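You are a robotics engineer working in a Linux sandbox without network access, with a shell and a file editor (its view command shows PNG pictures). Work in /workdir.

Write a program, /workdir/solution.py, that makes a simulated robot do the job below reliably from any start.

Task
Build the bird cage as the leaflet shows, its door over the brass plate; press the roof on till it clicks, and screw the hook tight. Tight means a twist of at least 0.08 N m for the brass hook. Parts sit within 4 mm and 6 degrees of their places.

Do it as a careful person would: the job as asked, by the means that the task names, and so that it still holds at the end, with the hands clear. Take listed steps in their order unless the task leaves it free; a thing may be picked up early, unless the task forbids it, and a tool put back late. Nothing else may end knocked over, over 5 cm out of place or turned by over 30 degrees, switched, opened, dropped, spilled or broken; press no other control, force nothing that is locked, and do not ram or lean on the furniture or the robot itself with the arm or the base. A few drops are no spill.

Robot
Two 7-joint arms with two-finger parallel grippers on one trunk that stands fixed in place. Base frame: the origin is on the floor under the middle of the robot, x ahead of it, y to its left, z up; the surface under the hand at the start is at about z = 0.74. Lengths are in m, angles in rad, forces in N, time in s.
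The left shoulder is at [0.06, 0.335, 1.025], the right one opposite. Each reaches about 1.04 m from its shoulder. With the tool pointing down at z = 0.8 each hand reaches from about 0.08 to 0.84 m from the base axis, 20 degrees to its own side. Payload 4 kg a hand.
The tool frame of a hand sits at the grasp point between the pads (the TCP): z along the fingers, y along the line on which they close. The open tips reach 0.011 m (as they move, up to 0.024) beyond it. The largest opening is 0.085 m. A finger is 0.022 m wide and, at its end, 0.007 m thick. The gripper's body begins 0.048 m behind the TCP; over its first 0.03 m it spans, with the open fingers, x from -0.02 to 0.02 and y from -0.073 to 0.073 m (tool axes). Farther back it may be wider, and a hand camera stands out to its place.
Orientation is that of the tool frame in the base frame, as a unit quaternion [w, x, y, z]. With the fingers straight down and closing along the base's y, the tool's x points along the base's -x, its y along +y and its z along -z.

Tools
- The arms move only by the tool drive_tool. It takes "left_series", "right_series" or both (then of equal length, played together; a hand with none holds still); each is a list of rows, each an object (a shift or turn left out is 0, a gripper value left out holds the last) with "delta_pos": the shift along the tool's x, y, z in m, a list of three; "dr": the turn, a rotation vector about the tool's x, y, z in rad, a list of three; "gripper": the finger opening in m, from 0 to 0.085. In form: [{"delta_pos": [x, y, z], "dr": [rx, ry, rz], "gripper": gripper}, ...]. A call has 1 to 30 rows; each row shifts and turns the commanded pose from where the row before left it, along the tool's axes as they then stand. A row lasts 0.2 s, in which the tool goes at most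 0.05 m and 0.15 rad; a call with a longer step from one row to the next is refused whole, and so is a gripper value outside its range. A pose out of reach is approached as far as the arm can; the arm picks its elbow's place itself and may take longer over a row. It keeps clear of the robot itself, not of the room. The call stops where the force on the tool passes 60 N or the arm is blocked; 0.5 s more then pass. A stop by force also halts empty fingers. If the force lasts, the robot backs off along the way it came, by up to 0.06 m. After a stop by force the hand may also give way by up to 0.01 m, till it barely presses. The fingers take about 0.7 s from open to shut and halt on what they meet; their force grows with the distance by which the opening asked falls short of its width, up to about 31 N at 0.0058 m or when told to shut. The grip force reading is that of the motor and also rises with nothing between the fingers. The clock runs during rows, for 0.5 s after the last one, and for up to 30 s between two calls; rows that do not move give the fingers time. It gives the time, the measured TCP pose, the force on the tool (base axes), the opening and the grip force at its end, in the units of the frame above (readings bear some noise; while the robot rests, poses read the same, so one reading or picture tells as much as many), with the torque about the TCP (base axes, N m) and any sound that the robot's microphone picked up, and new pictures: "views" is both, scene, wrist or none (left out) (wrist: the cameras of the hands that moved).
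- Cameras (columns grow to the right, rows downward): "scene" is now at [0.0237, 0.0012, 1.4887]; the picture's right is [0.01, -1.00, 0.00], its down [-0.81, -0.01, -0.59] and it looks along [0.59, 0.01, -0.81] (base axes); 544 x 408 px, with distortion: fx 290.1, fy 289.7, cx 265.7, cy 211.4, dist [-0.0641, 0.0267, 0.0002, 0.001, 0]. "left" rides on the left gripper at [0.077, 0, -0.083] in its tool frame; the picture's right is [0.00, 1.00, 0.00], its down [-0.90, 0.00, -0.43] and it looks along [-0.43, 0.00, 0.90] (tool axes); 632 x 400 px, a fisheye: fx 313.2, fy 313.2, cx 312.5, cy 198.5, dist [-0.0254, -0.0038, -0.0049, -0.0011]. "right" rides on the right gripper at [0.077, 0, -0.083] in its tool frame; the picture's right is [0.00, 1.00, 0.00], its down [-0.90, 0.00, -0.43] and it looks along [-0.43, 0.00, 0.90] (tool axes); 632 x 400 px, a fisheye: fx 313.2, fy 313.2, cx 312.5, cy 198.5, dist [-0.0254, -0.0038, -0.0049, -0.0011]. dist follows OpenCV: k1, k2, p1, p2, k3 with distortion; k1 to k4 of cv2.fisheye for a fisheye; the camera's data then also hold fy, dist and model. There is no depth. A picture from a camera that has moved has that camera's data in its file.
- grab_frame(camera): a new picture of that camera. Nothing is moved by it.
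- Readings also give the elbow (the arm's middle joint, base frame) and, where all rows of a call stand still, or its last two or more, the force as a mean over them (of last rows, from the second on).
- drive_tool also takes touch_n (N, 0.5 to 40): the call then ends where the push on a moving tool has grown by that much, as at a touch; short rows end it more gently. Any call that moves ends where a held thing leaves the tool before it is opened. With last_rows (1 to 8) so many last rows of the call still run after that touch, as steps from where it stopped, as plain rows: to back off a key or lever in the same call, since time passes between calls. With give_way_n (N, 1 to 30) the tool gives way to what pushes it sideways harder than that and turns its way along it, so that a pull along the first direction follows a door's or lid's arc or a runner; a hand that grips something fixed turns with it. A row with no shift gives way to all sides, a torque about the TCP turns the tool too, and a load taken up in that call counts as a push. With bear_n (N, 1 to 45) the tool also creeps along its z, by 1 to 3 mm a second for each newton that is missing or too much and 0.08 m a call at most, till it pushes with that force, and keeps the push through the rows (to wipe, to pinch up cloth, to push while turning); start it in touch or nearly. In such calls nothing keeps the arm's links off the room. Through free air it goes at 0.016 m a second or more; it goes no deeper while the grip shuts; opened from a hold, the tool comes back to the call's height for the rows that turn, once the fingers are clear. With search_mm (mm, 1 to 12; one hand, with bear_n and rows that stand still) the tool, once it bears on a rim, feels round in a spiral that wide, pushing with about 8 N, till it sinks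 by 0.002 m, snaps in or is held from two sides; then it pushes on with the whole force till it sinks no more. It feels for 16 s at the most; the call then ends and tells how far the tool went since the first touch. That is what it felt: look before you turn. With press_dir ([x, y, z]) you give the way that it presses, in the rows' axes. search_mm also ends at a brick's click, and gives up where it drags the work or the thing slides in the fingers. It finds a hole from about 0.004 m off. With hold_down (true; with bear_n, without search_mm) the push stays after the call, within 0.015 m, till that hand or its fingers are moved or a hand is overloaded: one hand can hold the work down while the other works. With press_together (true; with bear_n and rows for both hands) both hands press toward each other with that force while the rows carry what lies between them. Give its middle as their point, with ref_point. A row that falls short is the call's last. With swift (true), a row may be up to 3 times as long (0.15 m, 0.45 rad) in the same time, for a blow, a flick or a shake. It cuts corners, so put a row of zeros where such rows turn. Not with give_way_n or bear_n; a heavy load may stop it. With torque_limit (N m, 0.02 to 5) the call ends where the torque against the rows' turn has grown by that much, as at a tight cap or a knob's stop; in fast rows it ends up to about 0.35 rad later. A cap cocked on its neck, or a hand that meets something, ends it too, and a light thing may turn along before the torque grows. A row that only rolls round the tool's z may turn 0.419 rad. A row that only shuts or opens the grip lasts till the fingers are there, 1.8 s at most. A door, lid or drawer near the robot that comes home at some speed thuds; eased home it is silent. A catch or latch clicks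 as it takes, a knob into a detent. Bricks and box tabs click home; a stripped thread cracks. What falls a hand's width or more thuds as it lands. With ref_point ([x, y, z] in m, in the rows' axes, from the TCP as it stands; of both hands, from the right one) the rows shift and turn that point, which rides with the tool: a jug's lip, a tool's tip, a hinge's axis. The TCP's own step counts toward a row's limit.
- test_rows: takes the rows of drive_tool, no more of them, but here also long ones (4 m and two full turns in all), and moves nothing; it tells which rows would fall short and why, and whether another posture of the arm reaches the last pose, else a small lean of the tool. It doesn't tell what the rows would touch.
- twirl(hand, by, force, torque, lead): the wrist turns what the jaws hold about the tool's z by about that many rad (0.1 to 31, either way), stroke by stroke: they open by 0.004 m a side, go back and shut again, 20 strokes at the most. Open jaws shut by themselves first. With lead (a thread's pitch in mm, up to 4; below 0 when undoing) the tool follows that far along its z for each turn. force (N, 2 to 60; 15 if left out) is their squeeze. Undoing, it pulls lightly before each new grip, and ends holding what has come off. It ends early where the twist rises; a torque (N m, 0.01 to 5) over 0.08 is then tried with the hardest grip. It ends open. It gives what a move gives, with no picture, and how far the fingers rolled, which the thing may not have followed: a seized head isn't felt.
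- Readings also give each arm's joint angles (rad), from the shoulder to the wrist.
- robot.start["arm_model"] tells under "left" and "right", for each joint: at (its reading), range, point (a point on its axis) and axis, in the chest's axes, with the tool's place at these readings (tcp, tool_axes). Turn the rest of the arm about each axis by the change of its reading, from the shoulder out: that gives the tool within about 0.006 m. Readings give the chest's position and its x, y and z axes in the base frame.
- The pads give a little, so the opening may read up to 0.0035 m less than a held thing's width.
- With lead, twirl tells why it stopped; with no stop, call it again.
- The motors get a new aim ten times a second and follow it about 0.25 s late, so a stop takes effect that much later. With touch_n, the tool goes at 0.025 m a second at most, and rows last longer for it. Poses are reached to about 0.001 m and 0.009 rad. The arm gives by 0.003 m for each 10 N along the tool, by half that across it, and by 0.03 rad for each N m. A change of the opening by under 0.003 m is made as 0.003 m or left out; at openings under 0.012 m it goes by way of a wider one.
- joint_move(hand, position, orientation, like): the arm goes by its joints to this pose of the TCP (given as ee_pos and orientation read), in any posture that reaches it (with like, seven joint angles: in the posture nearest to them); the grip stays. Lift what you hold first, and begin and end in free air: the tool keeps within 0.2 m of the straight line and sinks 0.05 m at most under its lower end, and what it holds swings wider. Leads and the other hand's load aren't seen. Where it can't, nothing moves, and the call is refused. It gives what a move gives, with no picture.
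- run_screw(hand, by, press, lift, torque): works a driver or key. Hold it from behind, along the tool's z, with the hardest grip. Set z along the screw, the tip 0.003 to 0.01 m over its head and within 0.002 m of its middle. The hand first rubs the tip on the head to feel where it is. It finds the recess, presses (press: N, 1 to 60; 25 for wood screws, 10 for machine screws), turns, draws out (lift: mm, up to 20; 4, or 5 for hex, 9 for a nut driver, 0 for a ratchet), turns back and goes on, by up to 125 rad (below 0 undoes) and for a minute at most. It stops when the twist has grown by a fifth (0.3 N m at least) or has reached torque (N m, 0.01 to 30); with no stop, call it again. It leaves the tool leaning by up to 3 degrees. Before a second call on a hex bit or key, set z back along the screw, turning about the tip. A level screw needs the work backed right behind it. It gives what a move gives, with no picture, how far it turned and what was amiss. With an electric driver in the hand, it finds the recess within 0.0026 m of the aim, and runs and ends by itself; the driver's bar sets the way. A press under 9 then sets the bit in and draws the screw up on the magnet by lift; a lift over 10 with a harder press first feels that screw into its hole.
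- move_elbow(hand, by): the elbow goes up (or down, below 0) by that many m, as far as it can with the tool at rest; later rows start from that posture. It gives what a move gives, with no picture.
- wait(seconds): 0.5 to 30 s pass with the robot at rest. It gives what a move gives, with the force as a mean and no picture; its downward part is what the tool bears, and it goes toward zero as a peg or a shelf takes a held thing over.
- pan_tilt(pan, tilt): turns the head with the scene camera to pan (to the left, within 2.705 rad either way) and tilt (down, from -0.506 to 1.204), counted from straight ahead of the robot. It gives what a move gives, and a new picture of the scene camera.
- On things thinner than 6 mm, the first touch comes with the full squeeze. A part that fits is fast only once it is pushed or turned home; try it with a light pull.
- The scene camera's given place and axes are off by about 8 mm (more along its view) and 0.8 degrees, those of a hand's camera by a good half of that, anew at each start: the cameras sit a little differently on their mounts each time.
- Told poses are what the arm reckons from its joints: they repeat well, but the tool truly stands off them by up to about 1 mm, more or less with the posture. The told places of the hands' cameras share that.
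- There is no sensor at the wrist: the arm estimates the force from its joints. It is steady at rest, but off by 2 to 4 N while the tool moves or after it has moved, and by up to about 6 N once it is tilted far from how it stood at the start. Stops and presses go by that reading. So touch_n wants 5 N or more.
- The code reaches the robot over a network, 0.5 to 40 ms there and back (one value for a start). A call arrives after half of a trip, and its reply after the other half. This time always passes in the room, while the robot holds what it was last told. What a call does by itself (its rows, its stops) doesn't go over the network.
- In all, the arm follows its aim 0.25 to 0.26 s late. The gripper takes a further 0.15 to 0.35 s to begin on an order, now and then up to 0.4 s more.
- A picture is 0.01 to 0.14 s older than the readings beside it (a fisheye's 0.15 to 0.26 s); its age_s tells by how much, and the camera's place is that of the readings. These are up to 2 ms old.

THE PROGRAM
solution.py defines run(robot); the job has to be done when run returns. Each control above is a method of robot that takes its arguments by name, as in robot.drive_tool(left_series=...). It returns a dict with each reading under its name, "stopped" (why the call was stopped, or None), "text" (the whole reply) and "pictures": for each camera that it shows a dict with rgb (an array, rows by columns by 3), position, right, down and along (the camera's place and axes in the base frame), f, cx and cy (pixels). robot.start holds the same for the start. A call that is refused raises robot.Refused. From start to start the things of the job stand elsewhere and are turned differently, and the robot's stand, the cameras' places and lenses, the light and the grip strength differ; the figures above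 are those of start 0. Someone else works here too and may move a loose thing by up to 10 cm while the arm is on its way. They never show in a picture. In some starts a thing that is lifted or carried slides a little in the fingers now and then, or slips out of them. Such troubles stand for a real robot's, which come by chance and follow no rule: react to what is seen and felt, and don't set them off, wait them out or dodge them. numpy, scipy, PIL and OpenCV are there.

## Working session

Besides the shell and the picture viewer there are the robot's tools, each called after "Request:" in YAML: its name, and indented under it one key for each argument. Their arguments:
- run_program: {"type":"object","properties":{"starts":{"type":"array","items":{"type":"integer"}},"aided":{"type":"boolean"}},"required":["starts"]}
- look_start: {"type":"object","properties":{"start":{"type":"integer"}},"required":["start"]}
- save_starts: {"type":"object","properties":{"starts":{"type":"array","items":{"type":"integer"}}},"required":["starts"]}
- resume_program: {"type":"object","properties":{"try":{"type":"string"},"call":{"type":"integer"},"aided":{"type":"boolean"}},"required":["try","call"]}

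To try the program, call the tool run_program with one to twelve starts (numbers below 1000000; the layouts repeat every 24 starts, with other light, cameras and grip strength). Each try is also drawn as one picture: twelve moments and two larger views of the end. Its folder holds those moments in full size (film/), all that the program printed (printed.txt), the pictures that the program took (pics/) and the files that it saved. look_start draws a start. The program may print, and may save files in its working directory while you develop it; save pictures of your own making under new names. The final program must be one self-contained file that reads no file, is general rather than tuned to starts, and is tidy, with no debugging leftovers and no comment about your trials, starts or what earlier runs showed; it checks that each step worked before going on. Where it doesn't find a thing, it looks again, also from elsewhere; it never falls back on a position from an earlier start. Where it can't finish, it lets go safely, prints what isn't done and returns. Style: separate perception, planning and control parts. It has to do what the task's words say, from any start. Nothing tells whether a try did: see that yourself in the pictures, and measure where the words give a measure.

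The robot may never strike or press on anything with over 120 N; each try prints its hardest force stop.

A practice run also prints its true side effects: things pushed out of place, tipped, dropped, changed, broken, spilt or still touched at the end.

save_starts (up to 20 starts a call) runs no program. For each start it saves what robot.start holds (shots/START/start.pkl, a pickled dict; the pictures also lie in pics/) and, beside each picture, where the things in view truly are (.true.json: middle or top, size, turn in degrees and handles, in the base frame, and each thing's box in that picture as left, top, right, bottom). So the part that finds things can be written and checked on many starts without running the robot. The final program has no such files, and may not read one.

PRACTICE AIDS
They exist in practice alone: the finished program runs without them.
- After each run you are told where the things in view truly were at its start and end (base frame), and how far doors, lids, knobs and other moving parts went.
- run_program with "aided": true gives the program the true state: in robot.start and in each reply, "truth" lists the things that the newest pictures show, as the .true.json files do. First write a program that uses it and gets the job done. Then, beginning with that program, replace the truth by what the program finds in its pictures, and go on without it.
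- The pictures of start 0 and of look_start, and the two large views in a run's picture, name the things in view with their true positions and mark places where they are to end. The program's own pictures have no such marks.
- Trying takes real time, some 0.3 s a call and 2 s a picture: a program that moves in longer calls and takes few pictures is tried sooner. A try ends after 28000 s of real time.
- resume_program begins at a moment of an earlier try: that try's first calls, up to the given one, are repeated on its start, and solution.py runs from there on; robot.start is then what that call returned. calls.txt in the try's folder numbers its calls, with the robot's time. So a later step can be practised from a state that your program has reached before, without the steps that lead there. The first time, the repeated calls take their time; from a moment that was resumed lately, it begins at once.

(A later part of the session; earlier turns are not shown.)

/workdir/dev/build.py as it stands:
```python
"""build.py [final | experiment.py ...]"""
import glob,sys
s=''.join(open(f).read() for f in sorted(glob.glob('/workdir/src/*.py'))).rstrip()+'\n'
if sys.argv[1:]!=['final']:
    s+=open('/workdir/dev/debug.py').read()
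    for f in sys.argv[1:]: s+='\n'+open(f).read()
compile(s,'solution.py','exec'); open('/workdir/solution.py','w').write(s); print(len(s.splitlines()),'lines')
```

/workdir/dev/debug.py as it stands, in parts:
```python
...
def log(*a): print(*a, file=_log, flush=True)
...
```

```bash
cd /workdir && cat src/75_handling.py src/80_job.py; cat dev/debug.py dev/lg.sh dev/ov.py dev/mkres.py dev/res.py
```

```text
# ======================================================================================
# Control: one part's way into the cage
# ======================================================================================

# seat: gives the part's goal; entry: how far above it the part first meets what receives it;
# receivers: the parts that it goes into, with their play; slip: its play in the fingers (tool axes);
# view: azimuth (mirrored for the left camera), elevation and distance from which the other hand watches;
# standoff: how far beside its seat, along the seat's y, it comes down to its entry.
Step = namedtuple("Step", "part grips seat entry receivers slip view standoff", defaults=[0.0])


class Handling:
    """Takes one part to its seat with one hand, while the other one watches."""
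    SEATED = 4 * MM     # a part that stops higher than this over its seat has not gone in

    def __init__(self, crew, step):
        self.crew, self.scene, self.step, self.part = crew, crew.scene, step, step.part
        nearer = crew.arm_for(step.part)
        for self.arm in (nearer, crew.other(nearer)):
            self.plan = plan_transfer(self.arm.side, step.part, step.seat(), step.grips, self.scene.things)
            if self.plan:
                break
        else:
            raise Trouble(f"there is no way to take the {step.part.name} to its place")
        self.helper = crew.other(self.arm)
        self.watched = False
        self.height = carry_height(step.part.shape, step.seat())
        self.trail = []     # the part's poses on its way out of its holder

    def goal(self, above=0.0, beside=0.0):
        return raised(self.step.seat() @ shift(y=beside) @ self.plan.goal_turn, above)

    @property
    def over_goal(self):
        return at_height(self.goal(beside=self.step.standoff), self.height)

    @property
    def above_seat(self):
        return self.part.pose[2, 3] - self.goal()[2, 3]

    def run(self):
        self.crew.grasp(self.arm, self.part, self.step.grips, self.plan.start_turn @ self.plan.grip, self.plan.joints)
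        stowed = self.scene.take_out(self.part)
        try:
            self.lift()
            self.carry_over()
            self.insert()
        except Trouble:
            if stowed:
                self.scene.put_in(self.part, *stowed)
            if self.arm.load:
                self.put_back()
            raise
        self.scene.put_in(self.part, self.scene.frame, inverse(self.scene.frame.pose) @ self.goal())
        self.finish()

    def lift(self):
        self.part.pose = self.part.pose @ self.plan.start_turn
        self.arm.carry(self.part)
        low, free, high = way_out(self.arm.side, self.part.pose, self.plan.grip, self.height)
        self.trail = [pose @ inverse(self.plan.grip) for pose in (low, free, high)]
        if self.arm.follow(line_path(low, free, 0.01) + line_path(free, high, 0.025)):
            raise Trouble(f"the {self.part.name} could not be lifted")
        self.sight(against_cage=False)

    def watch(self, stops, loads=()):
        """Brings the other hand's camera up to the seat, clear of the working arm at these stops."""
        side, (azimuth, elevation, distance) = self.arm.side, self.step.view
        elbows = posture(side, stops).elbow
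        if elbows is None:
            elbows = [self.arm.reading("elbow")] * len(stops)
        self.watched = self.crew.take_view(
            self.helper, self.goal(self.step.entry + 0.02)[:3, 3], (azimuth * SIGN[side], elevation, distance),
            [body(side, pose, elbow) for pose, elbow in zip(stops, elbows)], list(loads))

    def carry_over(self):
        arm, grip = self.arm, self.plan.grip
        way = line_path(arm.aim, self.over_goal @ grip, 0.03, 6, self.plan.long_way)
        stops = way[len(way) // 2::3] + [way[-1], self.goal() @ grip]
        self.watch(stops, [Thing("load", self.part.shape, pose @ inverse(grip)) for pose in stops])
        if arm.bring(self.over_goal, 0.03, 6, self.plan.long_way):
            raise Trouble(f"the {self.part.name} could not be carried to the cage")
        self.align(lambda: self.over_goal, 1.5 * MM)
        if arm.sink(self.goal(self.step.entry + 0.016)[2, 3], 0.005, 9):
            raise Trouble(f"the {self.part.name} met something on its way down")

    def pictures(self):
        return [self.arm.look()] + ([self.helper.look()] if self.watched else [])

    def sight(self, against_cage=True):
        """Finds how the part sits in the fingers and, over the cage, how it stands to that."""
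        pictures, hands = self.pictures(), [self.arm.hand]
        if against_cage and not self.scene.refit_cage(pictures, hands):
            raise Trouble("the cage is not where it was")
        if not self.scene.sight(self.part, self.arm.pose, self.step.slip, pictures, hands,
                                self.step.receivers if against_cage else None):
            raise Trouble(f"the {self.part.name} is not seen in the hand")
        self.arm.carry(self.part)

    def align(self, place, tolerance):
        """Looks and corrects till the part's corners stand over those of place()."""
        corners = np.array([self.part.shape.low, self.part.shape.high])
        for _ in range(4):
            self.sight()
            misses = apply(self.part.pose, corners) - apply(place(), corners)
            if np.linalg.norm(misses[:, :2], axis=1).max() < tolerance and abs(misses[:, 2]).max() < 3 * MM:
                return
            self.arm.bring(place(), 0.003, 1.0, touch_n=9)

    def insert(self):
        for attempt in range(3):
            self.align(lambda: self.goal(self.step.entry + 0.004), 0.7 * MM)
            if self.lower(self.goal()[2, 3], self.step.entry, feeling=attempt > 0):
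                return
            self.arm.move(raised(self.arm.aim, self.step.entry + 0.007 - self.above_seat), 0.005)
        raise Trouble(f"the {self.part.name} does not go in")

    def lower(self, floor, entry, feeling):
        """Lowers the part through an opening that is entry above floor. Returns whether it came down."""
        def down():
            return self.part.pose[2, 3] < floor + self.SEATED

        arm = self.arm
        if arm.sink(floor + max(entry - 0.008, -0.002), 0.0015, 6) and not down():
            if not feeling:
                return False
            arm.feel(8, 3)
        if self.part.pose[2, 3] > floor + 0.01:
            arm.sink(floor + 0.005, 0.005, 10)
        arm.sink(floor - 0.003, 0.0015, 6)
        return down()

    def put_back(self):
        """Takes the part back to where it stood, and lets go of it there."""
        arm, (low, free, high) = self.arm, self.trail
        if self.watched or gap(self.part.pose, high)[0] < 0.02:
            arm.move(raised(arm.aim, max(high[2, 3] - self.part.pose[2, 3], 0)), 0.01)
            arm.bring(high, 0.03, 6, self.plan.long_way and gap(self.part.pose, high)[1] > 60)
        arm.bring(free, 0.025)
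        self.lower(low[2, 3], free[2, 3] - low[2, 3], feeling=True)
        self.crew.let_go(arm, self.step.grips.width + 0.008)

    def finish(self):
        self.crew.let_go(self.arm, self.step.grips.width + 0.008)
        self.check(self.part, self.goal)

    def check(self, thing, place):
        """Looks whether a thing that has been let go stands at place()."""
        pictures, hands = self.pictures(), [self.arm.hand]
        self.scene.refit_cage(pictures, hands)
        if not self.scene.sight(thing, thing.pose, spread(2, 2, 2, 1.5, 1.5, 1.5), pictures, hands, {}):
            raise Trouble(f"the {thing.name} is not seen in its place")
        distance, degrees = gap(thing.pose, place())
        if distance > 4 * MM or degrees > 6:
            raise Trouble(f"the {thing.name} is {distance / MM:.0f} mm and {degrees:.0f} degrees off its place")


class RoofHandling(Handling):
    """Also presses the roof on till it clicks."""
    SEATED = 6 * MM
    HARDEST_PRESS = 48

    def finish(self):
        arm, clicks = self.arm, self.crew.rig.clicks
        touch, idle = arm.aim, arm.push
        for _ in range(16):
            stopped = arm.move(raised(arm.aim, -1.5 * MM))
            if stopped or self.crew.rig.clicks > clicks or arm.push - idle > self.HARDEST_PRESS:
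                break
        arm.move(at_height(arm.aim, min(touch[2, 3], arm.pose[2, 3])), 0.003)
        super().finish()
        if self.crew.rig.clicks == clicks:
            raise Trouble("the roof did not click")


class HookHandling(Handling):
    """Also screws the hook down from the top of the thread, which is its seat."""
    SEATED = 2.7 * MM
    TORQUE = 0.18

    def lower(self, floor, entry, feeling):
        return super().lower(floor, entry, feeling=True)

    def finish(self):
        arm = self.arm
        arm.grip(self.step.grips.opening)
        arm.move(levelled(self.part.pose) @ self.plan.grip, 0.002, 1.0)
        self.crew.park(self.helper)
        tight = False
        for _ in range(10):
            turned, stopped = arm.twirl(15, self.TORQUE, THREAD_PITCH / MM)
            tight = stopped and turned < 1
            if tight:
                break
        self.crew.let_go(arm, Arm.WIDE)
        self.watch([arm.aim])
        self.part.shape, self.part.pose = COLLAR, self.goal(-THREAD)
        self.check(self.part, lambda: self.goal(-THREAD))
        if not tight:
            raise Trouble("the hook did not come tight")


# ======================================================================================
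# Control: the job
# ======================================================================================

FLAT_SLIP = spread(3, 0.8, 3, 0.4, 2.5, 0.4)
ROUND_SLIP = spread(3, 0.8, 3, 1.5, 3, 1.5)
IN_GROOVES = spread(0.7, 0.4, 0.3, 0.15, 0.1, 0.15)


def leaflet(scene):
    """The steps in the leaflet's order."""
    frame = scene.frame

    def grille_step(part, facing):
        return Step(part, GRILLE_GRIPS, lambda: grille_seat(frame.pose, facing), POST_TOP - SILL, {},
                    FLAT_SLIP, (45, 35, 0.26))

    def cup_step(part, side):
        return Step(part, CUP_GRIPS, lambda: scene.back.pose @ shift(*(RING * (side, 1, 1) - (0, 0, 9.5)) * MM),
                    0.011, {scene.back: IN_GROOVES}, ROUND_SLIP, (45, 50, 0.24), 0.006)

    return [
        Step(scene.pan, PAN_GRIPS, lambda: frame.pose @ shift(z=RECESS), SILL - RECESS, {},
             spread(3, 1, 3, 2, 2, 0.5), (45, 55, 0.32)),
        grille_step(scene.sides[0], 90), grille_step(scene.sides[1], -90), grille_step(scene.back, 180),
        cup_step(scene.cups[0], 1), cup_step(scene.cups[1], -1),
        Step(scene.perch, PERCH_GRIPS, lambda: frame.pose @ turn("z", 90) @ shift(z=SILL + 0.076), 0.014,
             {side: IN_GROOVES for side in scene.sides}, spread(3, 0.8, 2, 0.2, 2.5, 0.5), (15, 40, 0.26)),
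        grille_step(scene.front, 0),
        Step(scene.door, DOOR_GRIPS, lambda: scene.front.pose @ shift(0, -0.0063, 0.016), 0.053,
             {scene.front: IN_GROOVES}, ROUND_SLIP, (60, 35, 0.2), -0.012),
        Step(scene.roof, ROOF_GRIPS, lambda: frame.pose @ shift(z=POST_TOP), PIN_TOP - POST_TOP, {},
             spread(3, 1, 3, 1.5, 2.5, 2), (45, 35, 0.3)),
        Step(scene.hook, HOOK_GRIPS, lambda: scene.roof.pose @ shift(z=HUB_TOP + THREAD), STUD_TOP - HUB_TOP - THREAD,
             {scene.roof: spread(0.7, 0.7, 0.5, 0.2, 0.2, 0.3)}, spread(3, 0.8, 2, 1.5, 2.5, 4), (70, 15, 0.19)),
    ]


class Job:
    """Works through the leaflet, looking round and trying again when a step goes wrong."""
    TRIES = 4

    def __init__(self, robot):
        self.crew = Crew(robot)
        self.scene = self.crew.scene
        self.steps = leaflet(self.scene)    # those still to do
        self.rack_home = None

    def run(self):
        crew, scene = self.crew, self.scene
        crew.clear_hands()
        self.persist(crew.survey)
        while self.steps:
            step = self.steps[0]
            self.persist(lambda: self.install(step), step.part)
            self.steps.pop(0)
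            print(f"The {step.part.name} is in place.")
            if step.part is scene.back:
                self.persist(self.return_rack, scene.rack)
        crew.park()

    def persist(self, action, subject=None):
        for tries_left in reversed(range(self.TRIES)):
            try:
                return action()
            except Trouble as trouble:
                print(f"Trouble: {trouble}.")
                fastened = subject in (self.scene.roof, self.scene.hook) and self.scene.frame in self.scene.company(subject)
                if fastened or not tries_left:
                    raise
            if subject:
                self.crew.look_around([subject, self.scene.frame])

    def install(self, step):
        scene = self.scene
        if step.part is not scene.front and step.part in scene.holders[scene.rack]:
            self.fetch_rack(step)
        kind = {scene.roof: RoofHandling, scene.hook: HookHandling}.get(step.part, Handling)
        kind(self.crew, step).run()

    def fetch_rack(self, step):
        """Moves the rack if this grille is out of easy reach; if it can, so that the next ones are in reach too."""
        scene, side = self.scene, self.crew.arm_for(self.scene.rack).side
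        plan = plan_transfer(side, step.part, step.seat(), step.grips, scene.things)
        if plan is None or plan.cost > 18:
            seats = [(later.part, later.seat()) for later in self.steps
                     if later.part in scene.holders[scene.rack] and later.part is not scene.front]
            others = scene.scenery(scene.company(scene.rack) + [scene.table])
            for count in range(len(seats), 0, -1):
                if self.drag_rack(reach_price(side, scene.rack, dict(seats[:count]), others)):
                    break

    def return_rack(self):
        if self.rack_home is None:
            return
        for _ in range(3):
            distance, degrees = gap(self.scene.rack.pose, self.rack_home)
            if (distance < 0.02 and degrees < 12) or not self.drag_rack(home_price(self.rack_home)):
                break
        distance, degrees = gap(self.scene.rack.pose, self.rack_home)
        if distance > 0.045 or degrees > 27:
            print("Not done: the grille rack is not back where it stood.")

    def drag_rack(self, price):
        """Draws the rack by its front grille to the place that price likes best. Returns whether there is one."""
        crew, scene = self.crew, self.scene
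        rack, front, arm = scene.rack, scene.front, crew.arm_for(scene.rack)
        riders = scene.company(rack)
        stops = plan_drag(arm.side, rack, front, scene.scenery(riders + [scene.table]), price)
        if stops is None:
            return False
        grip, joints = plan_handle_grip(arm.side, stops, inverse(rack.pose) @ levelled(front.pose))
        crew.grasp(arm, front, GRILLE_GRIPS, grip, joints)
        if self.rack_home is None:
            self.rack_home = rack.pose
        group = Group(riders, rack.pose)
        hold = inverse(rack.pose) @ arm.aim
        arm.follow([pose @ hold for a, b in zip([rack.pose] + stops[1:], stops[1:])
                    for pose in line_path(a, b, 0.008, 2.5)])
        group.pose = at_height(levelled(arm.pose @ inverse(hold)), TABLE_Z)
        group.commit()
        crew.let_go(arm, GRILLE_GRIPS.width + 0.008)
        crew.rise(arm)
        crew.locate(arm, rack, ROUGH)
        return True

    def give_up(self):
        """Sets down what is still held, takes the hands away and tells what is left."""
        print("Not done: " + (", ".join(step.part.name for step in self.steps) or "parking the hands") + ".")
        for arm in self.crew.arms.values():
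            with contextlib.suppress(Trouble):
                if arm.load:
                    arm.sink(TABLE_Z, 0.005, 6)
                    self.crew.let_go(arm, min(arm.opening + 0.01, Arm.WIDE))
            with contextlib.suppress(Trouble):
                self.crew.park(arm)


def run(robot):
    job = Job(robot)
    try:
        job.run()
    except Trouble:
        job.give_up()
    else:
        print("The cage is built, the roof has clicked and the hook is tight.")


# ---------------------------------------------------------------- development only
import pickle, time, sys, traceback
np.set_printoptions(suppress=True, precision=2, linewidth=200)
_log = open('log.txt', 'w')
def log(*a): print(*a, file=_log, flush=True)
def mmdeg(T): return untwist(T) / spread(1, 1, 1, 1, 1, 1)
def xyzyaw(T): return 'None' if T is None else '(%.4f %.4f %.4f y%.2f t%.2f)' % (*T[:3, 3], yaw_of(T), tilt_of(T))
_KN = {'time', 'chest position', 'chest axes', 'head pan, tilt', 'truth'}
DEV = {'calls': 0, 'pics': 0, 'truth': {}, 'tag': '', 'things': None}
_call = Rig.call
def _dev_call(self, control, **a):
    DEV['calls'] += 1
    try: r = _call(self, control, **a)
    except Trouble as e: log('   REFUSED', e, {k: np.round(v, 3) for k, v in a.items() if k in ('position', 'orientation', 'like')}); raise
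    extra = [l for l in r['text'].split('\n') if l.split(':')[0] not in _KN and not l.startswith(('left_', 'right_', 'picture')) and 'joints allow' not in l]
    if control == 'grab_frame':
        cam = a['camera']; d = dict(r['pictures'][cam]); d['cam'] = cam; d['truth'] = r.get('truth'); d['tag'] = DEV['tag']
        d['state'] = {k: v for k, v in self.readings.items() if k not in ('pictures', 'arm_model', 'truth')}
        if DEV['things']: d['things'] = {t.name: t.pose for t in DEV['things']}
        name = 'p%03d' % DEV['pics']; DEV['pics'] += 1; DEV['last'] = d
        pickle.dump(d, open(name + '.pkl', 'wb')); log('  #%d' % DEV['calls'], name, cam, DEV['tag'])
    elif control != 'wait':
        for h in ('left', 'right'):
            if a.get('hand') == h or h + '_series' in a:
                opts = {k: v for k, v in a.items() if k not in ('hand', 'position', 'orientation', 'like') and 'series' not in k}
                log('  #%d' % DEV['calls'], h[0], control[:5], len(a.get(h + '_series', [])), opts or '', r[h + '_ee_pos'], 'F', r[h + '_contact_force'], r[h + '_torque'], 'w', r[h + '_gripper_width'],
                    'q', np.array(r[h + '_joint angles']), 'ey %.2f' % r[h + '_elbow'][1], 't', r['time'])
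    if extra and control != 'grab_frame': log('      >>', ' | '.join(extra)[:400])
    return r
Rig.call = _dev_call
def snap(arm, tag):
    DEV['tag'] = tag; p = arm.look(); DEV['tag'] = ''; return p
def _wrap(cls, name, before=None, after=None):
    f = getattr(cls, name)
    def g(self, *a, **k):
        if before: before(self, *a, **k)
        t = time.process_time(); r = f(self, *a, **k)
        if after: after(self, r, time.process_time() - t, *a, **k)
        return r
    setattr(cls, name, g)
def _fit_done(fit, r, t, *a, **k):
    if DEV.get('quiet'): return
    out = []
    for item, six in zip(fit.free, (fit.state * fit.scale).reshape(-1, 6)):
        if not isinstance(item, Picture): out.append('%s %s' % (item.name, np.round(six / spread(1, 1, 1, 1, 1, 1), 1)))
    sup = ' '.join('%s:' % th.name + '/'.join('%.2f' % fit.support(th, p) for p in fit.pictures) for th in fit.targets)
    log('     FIT', sup, '|', ' '.join(out), 'n', sum(len(t.points) for t in fit.traces))
    ims = []
    for P in fit.pictures:
        im = P.data['rgb']; im = np.clip(im * min(2.0, 110 / np.median(im)), 0, 255).astype(np.uint8); im = cv2.resize(im, None, fx=2, fy=2, interpolation=cv2.INTER_CUBIC)
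        for tr, f in zip(fit.traces, fit.found):
            if tr.picture is P:
                for p, ok in zip((P.project(apply(tr.thing.pose, tr.points))[0] + .5) * 2 - .5, f): cv2.circle(im, (int(p[0] * 16), int(p[1] * 16)), 16, (0, 255, 0) if ok else (255, 0, 0), -1, cv2.LINE_AA, 4)
        ims.append(im[::-1, ::-1] if P.data['down'][2] > 0 else im)
    DEV['fits'] = DEV.get('fits', 0) + 1
    if len({i.shape for i in ims}) == 1: cv2.imwrite('f%03d_p%03d.jpg' % (DEV['fits'], DEV['pics'] - 1), np.vstack(ims)[:, :, ::-1])
_wrap(Fit, 'refine', after=_fit_done)
for _n in ('run', 'lift', 'carry_over', 'insert', 'put_back', 'check'):
    _wrap(Handling, _n, before=lambda self, *a, _n=_n, **k: (log('==', _n, self.part.name, '%s cost %.1f' % (self.arm.side, self.plan.cost) if _n == 'run' else ''), DEV.update(tag=_n + ' ' + self.part.name)))
_wrap(Job, 'install', before=lambda self, step: dump(self))
_wrap(Job, 'drag_rack', before=lambda self, *a: (log('== drag', xyzyaw(self.scene.rack.pose)), DEV.update(tag='drag')), after=lambda self, r, t, *a: log('     DRAGGED', r, xyzyaw(self.scene.rack.pose)))
_wrap(Crew, 'look_around', before=lambda self, *a: (log('== look_around'), DEV.update(tag='around')))
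_wrap(Scene, 'find', before=lambda *a: DEV.update(quiet=True), after=lambda self, r, t, thing, pics: (DEV.update(quiet=False), log('     FIND', thing.name, r, xyzyaw(thing.pose), '%.1fs' % t)))
_wrap(Arm, 'bring', before=lambda self, place, step, *a, **k: log('     BRING', np.round(mmdeg(inverse(place) @ self.load.pose), 2)) if step < 0.01 else 0)
_wrap(Handling, 'sight', after=lambda self, r, t, *a, **k: log('     HOLD', np.round(mmdeg(self.arm.hold @ self.plan.grip), 1), '%.1fs' % t))
_wrap(Handling, 'lower', after=lambda self, r, t, *a, **k: log('     LOWERED', r, np.round(mmdeg(inverse(self.goal()) @ self.part.pose), 2)))
_wrap(Handling, 'check', after=lambda self, r, t, thing, place: log('     CHECK', thing.name, np.round(mmdeg(inverse(place()) @ thing.pose), 2), xyzyaw(thing.pose)))
_wrap(Job, '__init__', after=lambda self, r, t, robot: DEV.update(things=self.scene.things))
def _trouble(self, *a): Exception.__init__(self, *a); log('TROUBLE', *a, '#%d' % DEV['calls'])
Trouble.__init__ = _trouble
def dump(job):
    s = job.scene
    st = {'poses': {t.name: t.pose for t in s.things}, 'holders': {h.name: {p.name: v for p, v in ps.items()} for h, ps in s.holders.items()}, 'cams': {k: a.camera.pose for k, a in job.crew.arms.items()},
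          'back': {k: a.way_back for k, a in job.crew.arms.items()}, 'rack_home': job.rack_home, 'left': len(job.steps)}
    pickle.dump(st, open('state_%03d.pkl' % DEV['calls'], 'wb'))
def restore(job, st):
    s = job.scene; by = {t.name: t for t in s.things}; A = lambda p: None if p is None else np.array(p)
    for n, p in st['poses'].items(): by[n].pose = A(p)
    s.holders = {by[h]: {by[p]: A(v) for p, v in ps.items()} for h, ps in st['holders'].items()}
    for k, p in st['cams'].items(): job.crew.arms[k].camera.pose = A(p); job.crew.arms[k].way_back = A(st['back'][k])
    job.rack_home = A(st['rack_home']); job.steps = job.steps[len(job.steps) - st['left']:]
#!/bin/bash
# lg.sh run [from-pattern]: compact log
f=$(ls -d /workdir/runs/$(printf %03d $1)_*)/log.txt
sed -E 's/ q \[[^]]*\]//; s/ +/ /g' $f | awk -v p="$2" 'p==""||s||$0~p{s=1;print}' | grep -v ' p[0-9][0-9][0-9] ' | cut -c1-${3:-170}
"""ov.py run n cols scale f1 f2 ...: overlays side by side"""
import sys,glob,cv2,numpy as np
r,cols,sc=int(sys.argv[1]),int(sys.argv[2]),float(sys.argv[3]); ims=[]
for f in sys.argv[4:]:
    k=None
    if ':' in f: f,k=f.split(':')
    p=glob.glob(f'/workdir/runs/{r:03d}_*/f{int(f):03d}_*.jpg')[0]; a=cv2.imread(p); T=np.split(a,max(1,a.shape[0]//800)) if a.shape[0]%800==0 else [a]
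    for t in (T if k is None else [T[int(k)]]):
        t=cv2.resize(t,(int(1264*sc),int(800*sc)),interpolation=cv2.INTER_AREA); cv2.putText(t,p.split('/')[-1],(4,16),0,.55,(0,255,255),1); ims.append(t)
while len(ims)%cols: ims.append(ims[0]*0)
cv2.imwrite('/workdir/pics/v.png',np.vstack([np.hstack(ims[i:i+cols]) for i in range(0,len(ims),cols)]))
"""mkres.py run call -> dev/_st.py with ST = state"""
import sys,glob,pickle,numpy as np
st=pickle.load(open(glob.glob('/workdir/runs/%03d_*/state_%03d.pkl'%(int(sys.argv[1]),int(sys.argv[2])))[0],'rb'))
def c(x):
    if isinstance(x,dict): return {k:c(v) for k,v in x.items()}
    if isinstance(x,np.ndarray): return x.tolist()
    return x
open('/workdir/dev/_st.py','w').write('ST = '+repr(c(st))+'\n')
_run0 = Job.run
def _resumed(self):
    restore(self, ST); self.crew.clear_hands = lambda: None; self.crew.survey = lambda: None; _run0(self)
Job.run = _resumed
```

```bash
cd /workdir && ls runs | tail -30 && cat > dev/lg.sh <<'EOF'
#!/bin/bash
# lg.sh RUN[sSTART] [from-pattern] [width]: compact log
r=${1%%s*}; s='*'; [[ $1 == *s* ]] && s=start${1##*s}
f=$(ls -d /workdir/runs/$(printf %03d $r)_$s)/log.txt
sed -E 's/ q \[[^]]*\]//; s/ +/ /g' $f | awk -v p="$2" 'p==""||s||$0~p{s=1;print}' | grep -v ' p[0-9][0-9][0-9] ' | cut -c1-${3:-170}
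EOF
cat > dev/rd.py <<'EOF'
import glob
def rundir(r):
    r=str(r); s='*'
    if 's' in r: r,s=r.split('s'); s='start'+s
    return glob.glob('/workdir/runs/%03d_%s'%(int(r),s))[0]
EOF
sed -i "s|r,cols,sc=int(sys.argv\[1\])|from rd import rundir\nr,cols,sc=rundir(sys.argv[1])|; s|f'/workdir/runs/{r:03d}_\*/f|f'{r}/f|" dev/ov.py
sed -i "s|st=pickle.load(open(glob.glob.*|from rd import rundir\nst=pickle.load(open(rundir(sys.argv[1])+'/state_%03d.pkl'%int(sys.argv[2]),'rb'))|" dev/mkres.py
cat dev/ov.py dev/mkres.py; python3 dev/build.py
```

```text
016_start0
017_start0
018_start0
019_start0
020_start0
021_start0
022_start0
022_start1
022_start10
022_start11
022_start2
022_start3
022_start4
022_start5
022_start6
022_start7
022_start8
022_start9
023_start0
023_start1
023_start10
023_start11
023_start2
023_start3
023_start4
023_start5
023_start6
023_start7
023_start8
023_start9
"""ov.py run n cols scale f1 f2 ...: overlays side by side"""
import sys,glob,cv2,numpy as np
from rd import rundir
r,cols,sc=rundir(sys.argv[1]),int(sys.argv[2]),float(sys.argv[3]); ims=[]
for f in sys.argv[4:]:
    k=None
    if ':' in f: f,k=f.split(':')
    p=glob.glob(f'{r}/f{int(f):03d}_*.jpg')[0]; a=cv2.imread(p); T=np.split(a,max(1,a.shape[0]//800)) if a.shape[0]%800==0 else [a]
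    for t in (T if k is None else [T[int(k)]]):
        t=cv2.resize(t,(int(1264*sc),int(800*sc)),interpolation=cv2.INTER_AREA); cv2.putText(t,p.split('/')[-1],(4,16),0,.55,(0,255,255),1); ims.append(t)
while len(ims)%cols: ims.append(ims[0]*0)
cv2.imwrite('/workdir/pics/v.png',np.vstack([np.hstack(ims[i:i+cols]) for i in range(0,len(ims),cols)]))
"""mkres.py run call -> dev/_st.py with ST = state"""
import sys,glob,pickle,numpy as np
from rd import rundir
st=pickle.load(open(rundir(sys.argv[1])+'/state_%03d.pkl'%int(sys.argv[2]),'rb'))
def c(x):
    if isinstance(x,dict): return {k:c(v) for k,v in x.items()}
    if isinstance(x,np.ndarray): return x.tolist()
    return x
open('/workdir/dev/_st.py','w').write('ST = '+repr(c(st))+'\n')
1993 lines
```

Request:
run_program:
  starts: [0]
  aided: true

```text
start 0: the program ran to its end; ended at 689 s after 354 calls; force stops 0; side effects: none; picture: runs/024_start0/film.png
truly, at the start (base frame, m): side grille middle [0.72, 0.22, 0.832], turned -92.0 degrees; side grille middle [0.775, 0.218, 0.832], turned -92.0 degrees; back grille middle [0.844, 0.216, 0.832], turned -92.0 degrees; front grille middle [0.659, 0.222, 0.832], turned -92.0 degrees; sliding door middle [0.466, -0.299, 0.794], turned -90.0 degrees; floor pan middle [0.557, 0.195, 0.751], turned -89.0 degrees; wooden perch middle [0.511, 0.378, 0.772], turned -86.0 degrees; seed cup middle [0.48, -0.171, 0.755], turned -105.0 degrees; seed cup middle [0.55, -0.269, 0.755], turned -101.0 degrees; cage roof middle [0.728, -0.295, 0.771], turned -78.0 degrees; brass hook middle [0.476, -0.369, 0.79], turned 0.0 degrees; door holder middle [0.475, -0.324, 0.761], turned -90.0 degrees; perch holder middle [0.511, 0.378, 0.757], turned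 -86.0 degrees; cage frame middle [0.615, -0.02, 0.834], turned -90.0 degrees
truly, at the end (base frame, m): side grille middle [0.614, -0.108, 0.844], turned 0.0 degrees; side grille middle [0.615, 0.068, 0.844], turned 180.0 degrees; back grille middle [0.82, 0.165, 0.832], turned -131.0 degrees; front grille middle [0.675, 0.283, 0.832], turned -131.0 degrees; sliding door middle [0.466, -0.299, 0.794], turned -90.0 degrees; floor pan middle [0.616, -0.019, 0.769], turned -90.0 degrees; wooden perch middle [0.511, 0.378, 0.772], turned -86.0 degrees; seed cup middle [0.48, -0.171, 0.755], turned -105.0 degrees; seed cup middle [0.55, -0.269, 0.755], turned -101.0 degrees; cage roof middle [0.728, -0.295, 0.771], turned -78.0 degrees; brass hook middle [0.476, -0.369, 0.79], turned 0.0 degrees; door holder middle [0.475, -0.324, 0.761], turned -90.0 degrees; perch holder middle [0.511, 0.378, 0.757], turned -86.0 degrees
The floor pan is in place.
The first side grille is in place.
The second side grille is in place.
Trouble: the cage is not where it was.
Not done: back grille, first seed cup, second seed cup, perch, front grille, sliding door, roof, hook.
```

```bash
cd /workdir && cat runs/024_start0/printed.txt; dev/lg.sh 24 "" 200 | grep -E "TROUBLE|==|FIND|CHECK|LOWERED|DRAGGED|REFUSED" | head -80; dev/lg.sh 24 "" 200 | tail -70
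```

```text
The floor pan is in place.
The first side grille is in place.
The second side grille is in place.
Trouble: the cage is not where it was.
Not done: back grille, first seed cup, second seed cup, perch, front grille, sliding door, roof, hook.
 FIND cage frame True (0.6144 -0.0207 0.7400 y-0.01 t0.00) 3.5s
 FIND cage frame True (0.6135 -0.0204 0.7400 y0.02 t0.00) 3.2s
 FIND floor pan True (0.5554 0.1955 0.7400 y1.03 t0.00) 1.0s
 FIND roof True (0.7270 -0.2960 0.7400 y11.90 t0.00) 3.3s
 FIND grille rack True (0.7462 0.2188 0.7400 y-91.77 t0.00) 8.4s
 FIND perch holder True (0.5085 0.3805 0.7400 y-85.84 t0.00) 1.1s
 FIND door holder True (0.4742 -0.3250 0.7400 y-89.59 t0.00) 1.9s
 FIND first seed cup True (0.4779 -0.1722 0.7400 y3.11 t0.00) 0.9s
 FIND second seed cup True (0.5487 -0.2702 0.7400 y1.63 t0.00) 0.8s
== run floor pan left cost 3.4
== lift floor pan 
== carry_over floor pan 
== insert floor pan 
 LOWERED True [-1.35 -0.19 -0.22 -0.08 0.03 0.18]
== check floor pan 
 CHECK floor pan [-1.26 -0.38 -0.39 0.4 0.27 0.28] (0.6138 -0.0192 0.7576 y-89.62 t0.49)
== run first side grille left cost 7.9
== lift first side grille 
== carry_over first side grille 
== insert first side grille 
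 LOWERED True [ 0.74 -1.04 -0.54 0.05 0.02 0.09]
== check first side grille 
 CHECK first side grille [ 0.53 -0.04 -1.33 0.13 0.05 -0.14] (0.6150 -0.1150 0.7687 y-0.12 t0.14)
== drag (0.7476 0.2209 0.7400 y-91.92 t0.00)
 DRAGGED True (0.7401 0.2211 0.7400 y-130.96 t0.00)
== run second side grille left cost 3.0
== lift second side grille 
== carry_over second side grille 
== insert second side grille 
 LOWERED False [ -1.67 -0.26 145.69 0. 0.31 0.17]
 LOWERED False [ -1.43 2.66 137.46 -0.34 2.88 -1.69]
 LOWERED True [ 0.49 -0.46 -0.02 -0.14 -0.35 -0.05]
== check second side grille 
 CHECK second side grille [-0.06 -0.52 -1.82 -0.03 -0.21 0.23] (0.6149 0.0749 0.7682 y-179.94 t0.00)
== run back grille left cost 8.4
== lift back grille 
== carry_over back grille 
TROUBLE the cage is not where it was #294
== put_back back grille 
 LOWERED True [201.47 -94.02 -12.42 0.23 -0.12 139.29]
== look_around
 FIND cage frame True (0.6137 -0.0203 0.7400 y-0.10 t0.00) 3.0s
 FIND roof True (0.7263 -0.2955 0.7400 y11.88 t0.00) 3.6s
 FIND grille rack False (0.7401 0.2205 0.7400 y-131.14 t0.00) 4.5s
 FIND perch holder True (0.5091 0.3789 0.7400 y-85.94 t0.00) 1.2s
 FIND door holder True (0.4734 -0.3241 0.7400 y-89.63 t0.00) 1.9s
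 FIND first seed cup True (0.4780 -0.1708 0.7400 y5.20 t0.00) 1.0s
 FIND second seed cup True (0.5493 -0.2697 0.7400 y3.11 t0.00) 1.0s
 FIND cage frame True (0.6146 -0.0207 0.7400 y0.13 t0.00) 4.2s
 FIND roof True (0.7270 -0.2950 0.7400 y11.96 t0.00) 4.3s
 FIND grille rack False (0.7401 0.2205 0.7400 y-131.14 t0.00) 5.5s
 FIND perch holder True (0.5097 0.3785 0.7400 y-85.77 t0.00) 1.9s
 FIND door holder True (0.4737 -0.3235 0.7400 y-89.39 t0.00) 2.7s
 FIND first seed cup True (0.4783 -0.1710 0.7400 y7.14 t0.00) 1.6s
 FIND second seed cup True (0.5496 -0.2699 0.7400 y1.08 t0.00) 1.6s
 FIND cage frame True (0.6143 -0.0208 0.7400 y0.08 t0.00) 5.2s
 FIND roof True (0.7266 -0.2946 0.7400 y11.95 t0.00) 5.0s
 FIND grille rack False (0.7401 0.2205 0.7400 y-131.14 t0.00) 6.5s
 FIND perch holder True (0.5096 0.3791 0.7400 y-85.75 t0.00) 2.5s
 FIND door holder True (0.4732 -0.3246 0.7400 y-89.48 t0.00) 3.5s
 FIND first seed cup True (0.4779 -0.1714 0.7400 y5.49 t0.00) 2.2s
 FIND second seed cup True (0.5492 -0.2697 0.7400 y-0.46 t0.00) 2.2s
TROUBLE not found: back grille #354
 #285 l drive 12 [0.7932, 0.1949, 1.0905] F [-0.6, 0.6, 0.0] [-0.18, 0.18, -0.03] w 0.0061 ey 0.17 t 521.3
 FIT back grille:0.76 | back grille [ 0.1 -0.6 0.6 0.1 -1. 0. ] n 49
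 HOLD [ 0.5 -0.3 0.9 0.3 -1. 0.1] 0.1s
== carry_over back grille 
 #288 r joint 0 [0.5743, -0.158, 1.0322] F [1.2, -3.1, 2.3] [-0.21, 0.88, 0.43] w 0.0853 ey -0.37 t 531.3
 #289 r drive 3 [0.6091, -0.1223, 0.9972] F [0.5, -4.0, 1.5] [-0.27, 0.7, 0.39] w 0.0853 ey -0.35 t 532.4
 #290 l drive 24 [0.7096, -0.0297, 1.0909] F [1.9, 2.4, 1.8] [-0.03, 0.07, -0.25] w 0.0061 ey 0.35 t 537.7
 FIT cage frame:0.17/0.00 | cage frame [ 0. 0.4 0. 0. 0. -0.3] n 1
TROUBLE the cage is not where it was #294
== put_back back grille 
 #295 l drive 1 [0.7097, -0.0299, 1.0909] F [2.4, 2.3, 1.5] [-0.03, 0.09, -0.28] w 0.0061 ey 0.35 t 541.0
 #296 l drive 24 [0.7924, 0.1937, 1.0914] F [0.0, -0.6, 3.4] [-0.28, 0.32, 0.14] w 0.0061 ey 0.17 t 546.3
 #297 l drive 6 [0.8096, 0.1847, 0.9552] F [0.1, 0.8, 2.6] [-0.33, 0.47, -0.15] w 0.0061 ey 0.15 t 548.0
 #298 l drive 6 {'touch_n': 6} [0.8097, 0.1848, 0.9466] F [-0.6, -0.7, 2.5] [-0.15, 0.32, -0.09] w 0.0061 ey 0.15 t 549.7
 #299 l drive 8 {'touch_n': 10} [0.8099, 0.1846, 0.9087] F [-0.3, 0.2, 2.2] [-0.33, 0.34, -0.01] w 0.0061 ey 0.14 t 551.8
 #300 l drive 5 {'touch_n': 6} [0.8105, 0.1846, 0.9044] F [0.0, 0.5, 4.6] [-0.2, 0.34, -0.05] w 0.0061 ey 0.14 t 553.3
 LOWERED True [201.47 -94.02 -12.42 0.23 -0.12 139.29]
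 #301 l drive 1 [0.8099, 0.1841, 0.9026] F [0.1, 0.1, 1.4] [-0.19, 0.25, -0.02] w 0.0141 ey 0.14 t 554.4
 #302 l drive 4 [0.7895, 0.1612, 0.9277] F [0.7, 0.0, 1.8] [-0.18, 0.37, -0.01] w 0.0141 ey 0.13 t 555.9
== look_around
 #303 r drive 4 [0.5736, -0.1579, 1.032] F [0.3, -2.5, 3.0] [-0.4, 0.75, 0.11] w 0.0853 ey -0.37 t 557.3
 #304 r joint 0 [0.3296, -0.38, 1.1398] F [1.7, -0.3, 1.1] [-0.16, 0.57, -0.04] w 0.0853 ey -0.33 t 566.1
 #305 l drive 3 [0.7894, 0.1609, 1.0296] F [-0.7, -0.1, 0.9] [-0.22, 0.22, 0.1] w 0.0141 ey 0.14 t 567.2
 #306 l joint 0 [0.3301, 0.38, 1.1398] F [0.9, 0.9, 2.0] [-0.11, 0.12, -0.09] w 0.0141 ey 0.33 t 572.9
 #307 l drive 1 [0.3299, 0.3799, 1.1398] F [0.7, 0.8, 2.0] [-0.09, 0.1, -0.09] w 0.0853 ey 0.33 t 574.8
 #308 l joint 0 [0.4605, 0.2799, 1.0476] F [1.0, 0.4, 3.5] [-0.12, 0.49, -0.09] w 0.0853 ey 0.34 t 578.2
 #311 l joint 0 [0.5985, 0.2496, 1.077] F [0.7, 0.2, 1.7] [-0.12, 0.35, 0.06] w 0.0853 ey 0.32 t 580.7
 #314 l joint 0 [0.3294, 0.3804, 1.1402] F [1.1, -0.1, 0.3] [0.1, 0.0, 0.01] w 0.0853 ey 0.33 t 585.4
 #315 r drive 1 [0.3298, -0.3799, 1.1397] F [0.4, -1.3, 1.4] [0.03, 0.4, -0.01] w 0.0853 ey -0.33 t 586.1
 #316 r joint 0 [0.4605, -0.2796, 1.0477] F [1.3, -2.5, 2.2] [0.27, 0.58, 0.25] w 0.0853 ey -0.34 t 589.5
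 #319 r joint 0 [0.5983, -0.2498, 1.0773] F [-0.8, -1.2, 1.1] [-0.08, 0.35, 0.12] w 0.0853 ey -0.32 t 592.1
 #322 r joint 0 [0.3297, -0.3799, 1.1402] F [1.4, -1.0, 0.0] [-0.06, 0.42, 0.14] w 0.0853 ey -0.33 t 596.8
 FIND cage frame True (0.6137 -0.0203 0.7400 y-0.10 t0.00) 3.0s
 FIND roof True (0.7263 -0.2955 0.7400 y11.88 t0.00) 3.6s
 FIND grille rack False (0.7401 0.2205 0.7400 y-131.14 t0.00) 4.5s
 FIND perch holder True (0.5091 0.3789 0.7400 y-85.94 t0.00) 1.2s
 FIND door holder True (0.4734 -0.3241 0.7400 y-89.63 t0.00) 1.9s
 FIND first seed cup True (0.4780 -0.1708 0.7400 y5.20 t0.00) 1.0s
 FIND second seed cup True (0.5493 -0.2697 0.7400 y3.11 t0.00) 1.0s
 #323 l drive 1 [0.3298, 0.3803, 1.1399] F [-0.1, -0.1, -0.1] [-0.13, -0.05, -0.02] w 0.0853 ey 0.33 t 613.5
 #324 l joint 0 [0.4591, 0.1296, 1.0674] F [1.0, -1.1, 1.5] [0.07, 0.32, 0.09] w 0.0853 ey 0.32 t 617.4
 #327 l joint 0 [0.5356, 0.3805, 1.0702] F [1.5, -0.8, 1.9] [0.05, 0.45, 0.02] w 0.0853 ey 0.34 t 622.4
 #330 l joint 0 [0.3298, 0.3796, 1.1397] F [-0.4, 0.5, 0.7] [-0.13, 0.09, -0.03] w 0.0853 ey 0.33 t 626.4
 #331 r drive 1 [0.3298, -0.3799, 1.1401] F [0.1, -0.8, 1.1] [-0.07, 0.27, 0.08] w 0.0853 ey -0.33 t 627.1
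 #332 r joint 0 [0.4586, -0.1292, 1.0675] F [0.5, -2.1, 1.5] [0.06, 0.44, 0.08] w 0.0853 ey -0.32 t 631.0
 #335 r joint 0 [0.535, -0.3802, 1.0704] F [0.3, -2.3, 1.8] [0.27, 0.45, 0.25] w 0.0853 ey -0.34 t 636.0
 #338 r joint 0 [0.3299, -0.3803, 1.1401] F [0.7, -0.1, 0.4] [0.01, 0.33, 0.02] w 0.0853 ey -0.33 t 640.0
 FIND cage frame True (0.6146 -0.0207 0.7400 y0.13 t0.00) 4.2s
 FIND roof True (0.7270 -0.2950 0.7400 y11.96 t0.00) 4.3s
 FIND grille rack False (0.7401 0.2205 0.7400 y-131.14 t0.00) 5.5s
 FIND perch holder True (0.5097 0.3785 0.7400 y-85.77 t0.00) 1.9s
 FIND door holder True (0.4737 -0.3235 0.7400 y-89.39 t0.00) 2.7s
 FIND first seed cup True (0.4783 -0.1710 0.7400 y7.14 t0.00) 1.6s
 FIND second seed cup True (0.5496 -0.2699 0.7400 y1.08 t0.00) 1.6s
 #339 l drive 1 [0.3297, 0.3796, 1.1399] F [-1.1, -1.0, 0.4] [0.12, -0.19, -0.16] w 0.0853 ey 0.33 t 662.3
 #340 l joint 0 [0.4265, 0.2198, 1.0315] F [1.8, 0.5, 3.1] [-0.06, 0.52, -0.01] w 0.0853 ey 0.34 t 665.4
 #343 l joint 0 [0.5271, 0.1599, 1.0521] F [3.2, 0.0, 3.1] [-0.05, 0.76, 0.07] w 0.0853 ey 0.28 t 669.9
 #346 l joint 0 [0.3302, 0.3804, 1.1401] F [2.2, 0.5, 1.0] [-0.1, 0.29, -0.15] w 0.0853 ey 0.33 t 675.5
 #347 r drive 1 [0.33, -0.3801, 1.14] F [0.9, -0.9, 0.4] [-0.02, 0.36, 0.03] w 0.0853 ey -0.33 t 676.3
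 #348 r joint 0 [0.426, -0.2198, 1.0316] F [0.7, -1.1, 2.7] [-0.2, 0.54, -0.03] w 0.0853 ey -0.34 t 679.4
 #351 r joint 0 [0.5266, -0.1593, 1.0525] F [0.7, -1.8, 2.3] [-0.12, 0.51, 0.08] w 0.0853 ey -0.28 t 683.5
 #354 r joint 0 [0.3296, -0.3804, 1.1394] F [1.2, -0.1, 1.4] [-0.21, 0.54, 0.0] w 0.0853 ey -0.33 t 689.2
 FIND cage frame True (0.6143 -0.0208 0.7400 y0.08 t0.00) 5.2s
 FIND roof True (0.7266 -0.2946 0.7400 y11.95 t0.00) 5.0s
 FIND grille rack False (0.7401 0.2205 0.7400 y-131.14 t0.00) 6.5s
 FIND perch holder True (0.5096 0.3791 0.7400 y-85.75 t0.00) 2.5s
 FIND door holder True (0.4732 -0.3246 0.7400 y-89.48 t0.00) 3.5s
 FIND first seed cup True (0.4779 -0.1714 0.7400 y5.49 t0.00) 2.2s
 FIND second seed cup True (0.5492 -0.2697 0.7400 y-0.46 t0.00) 2.2s
TROUBLE not found: back grille #354
```

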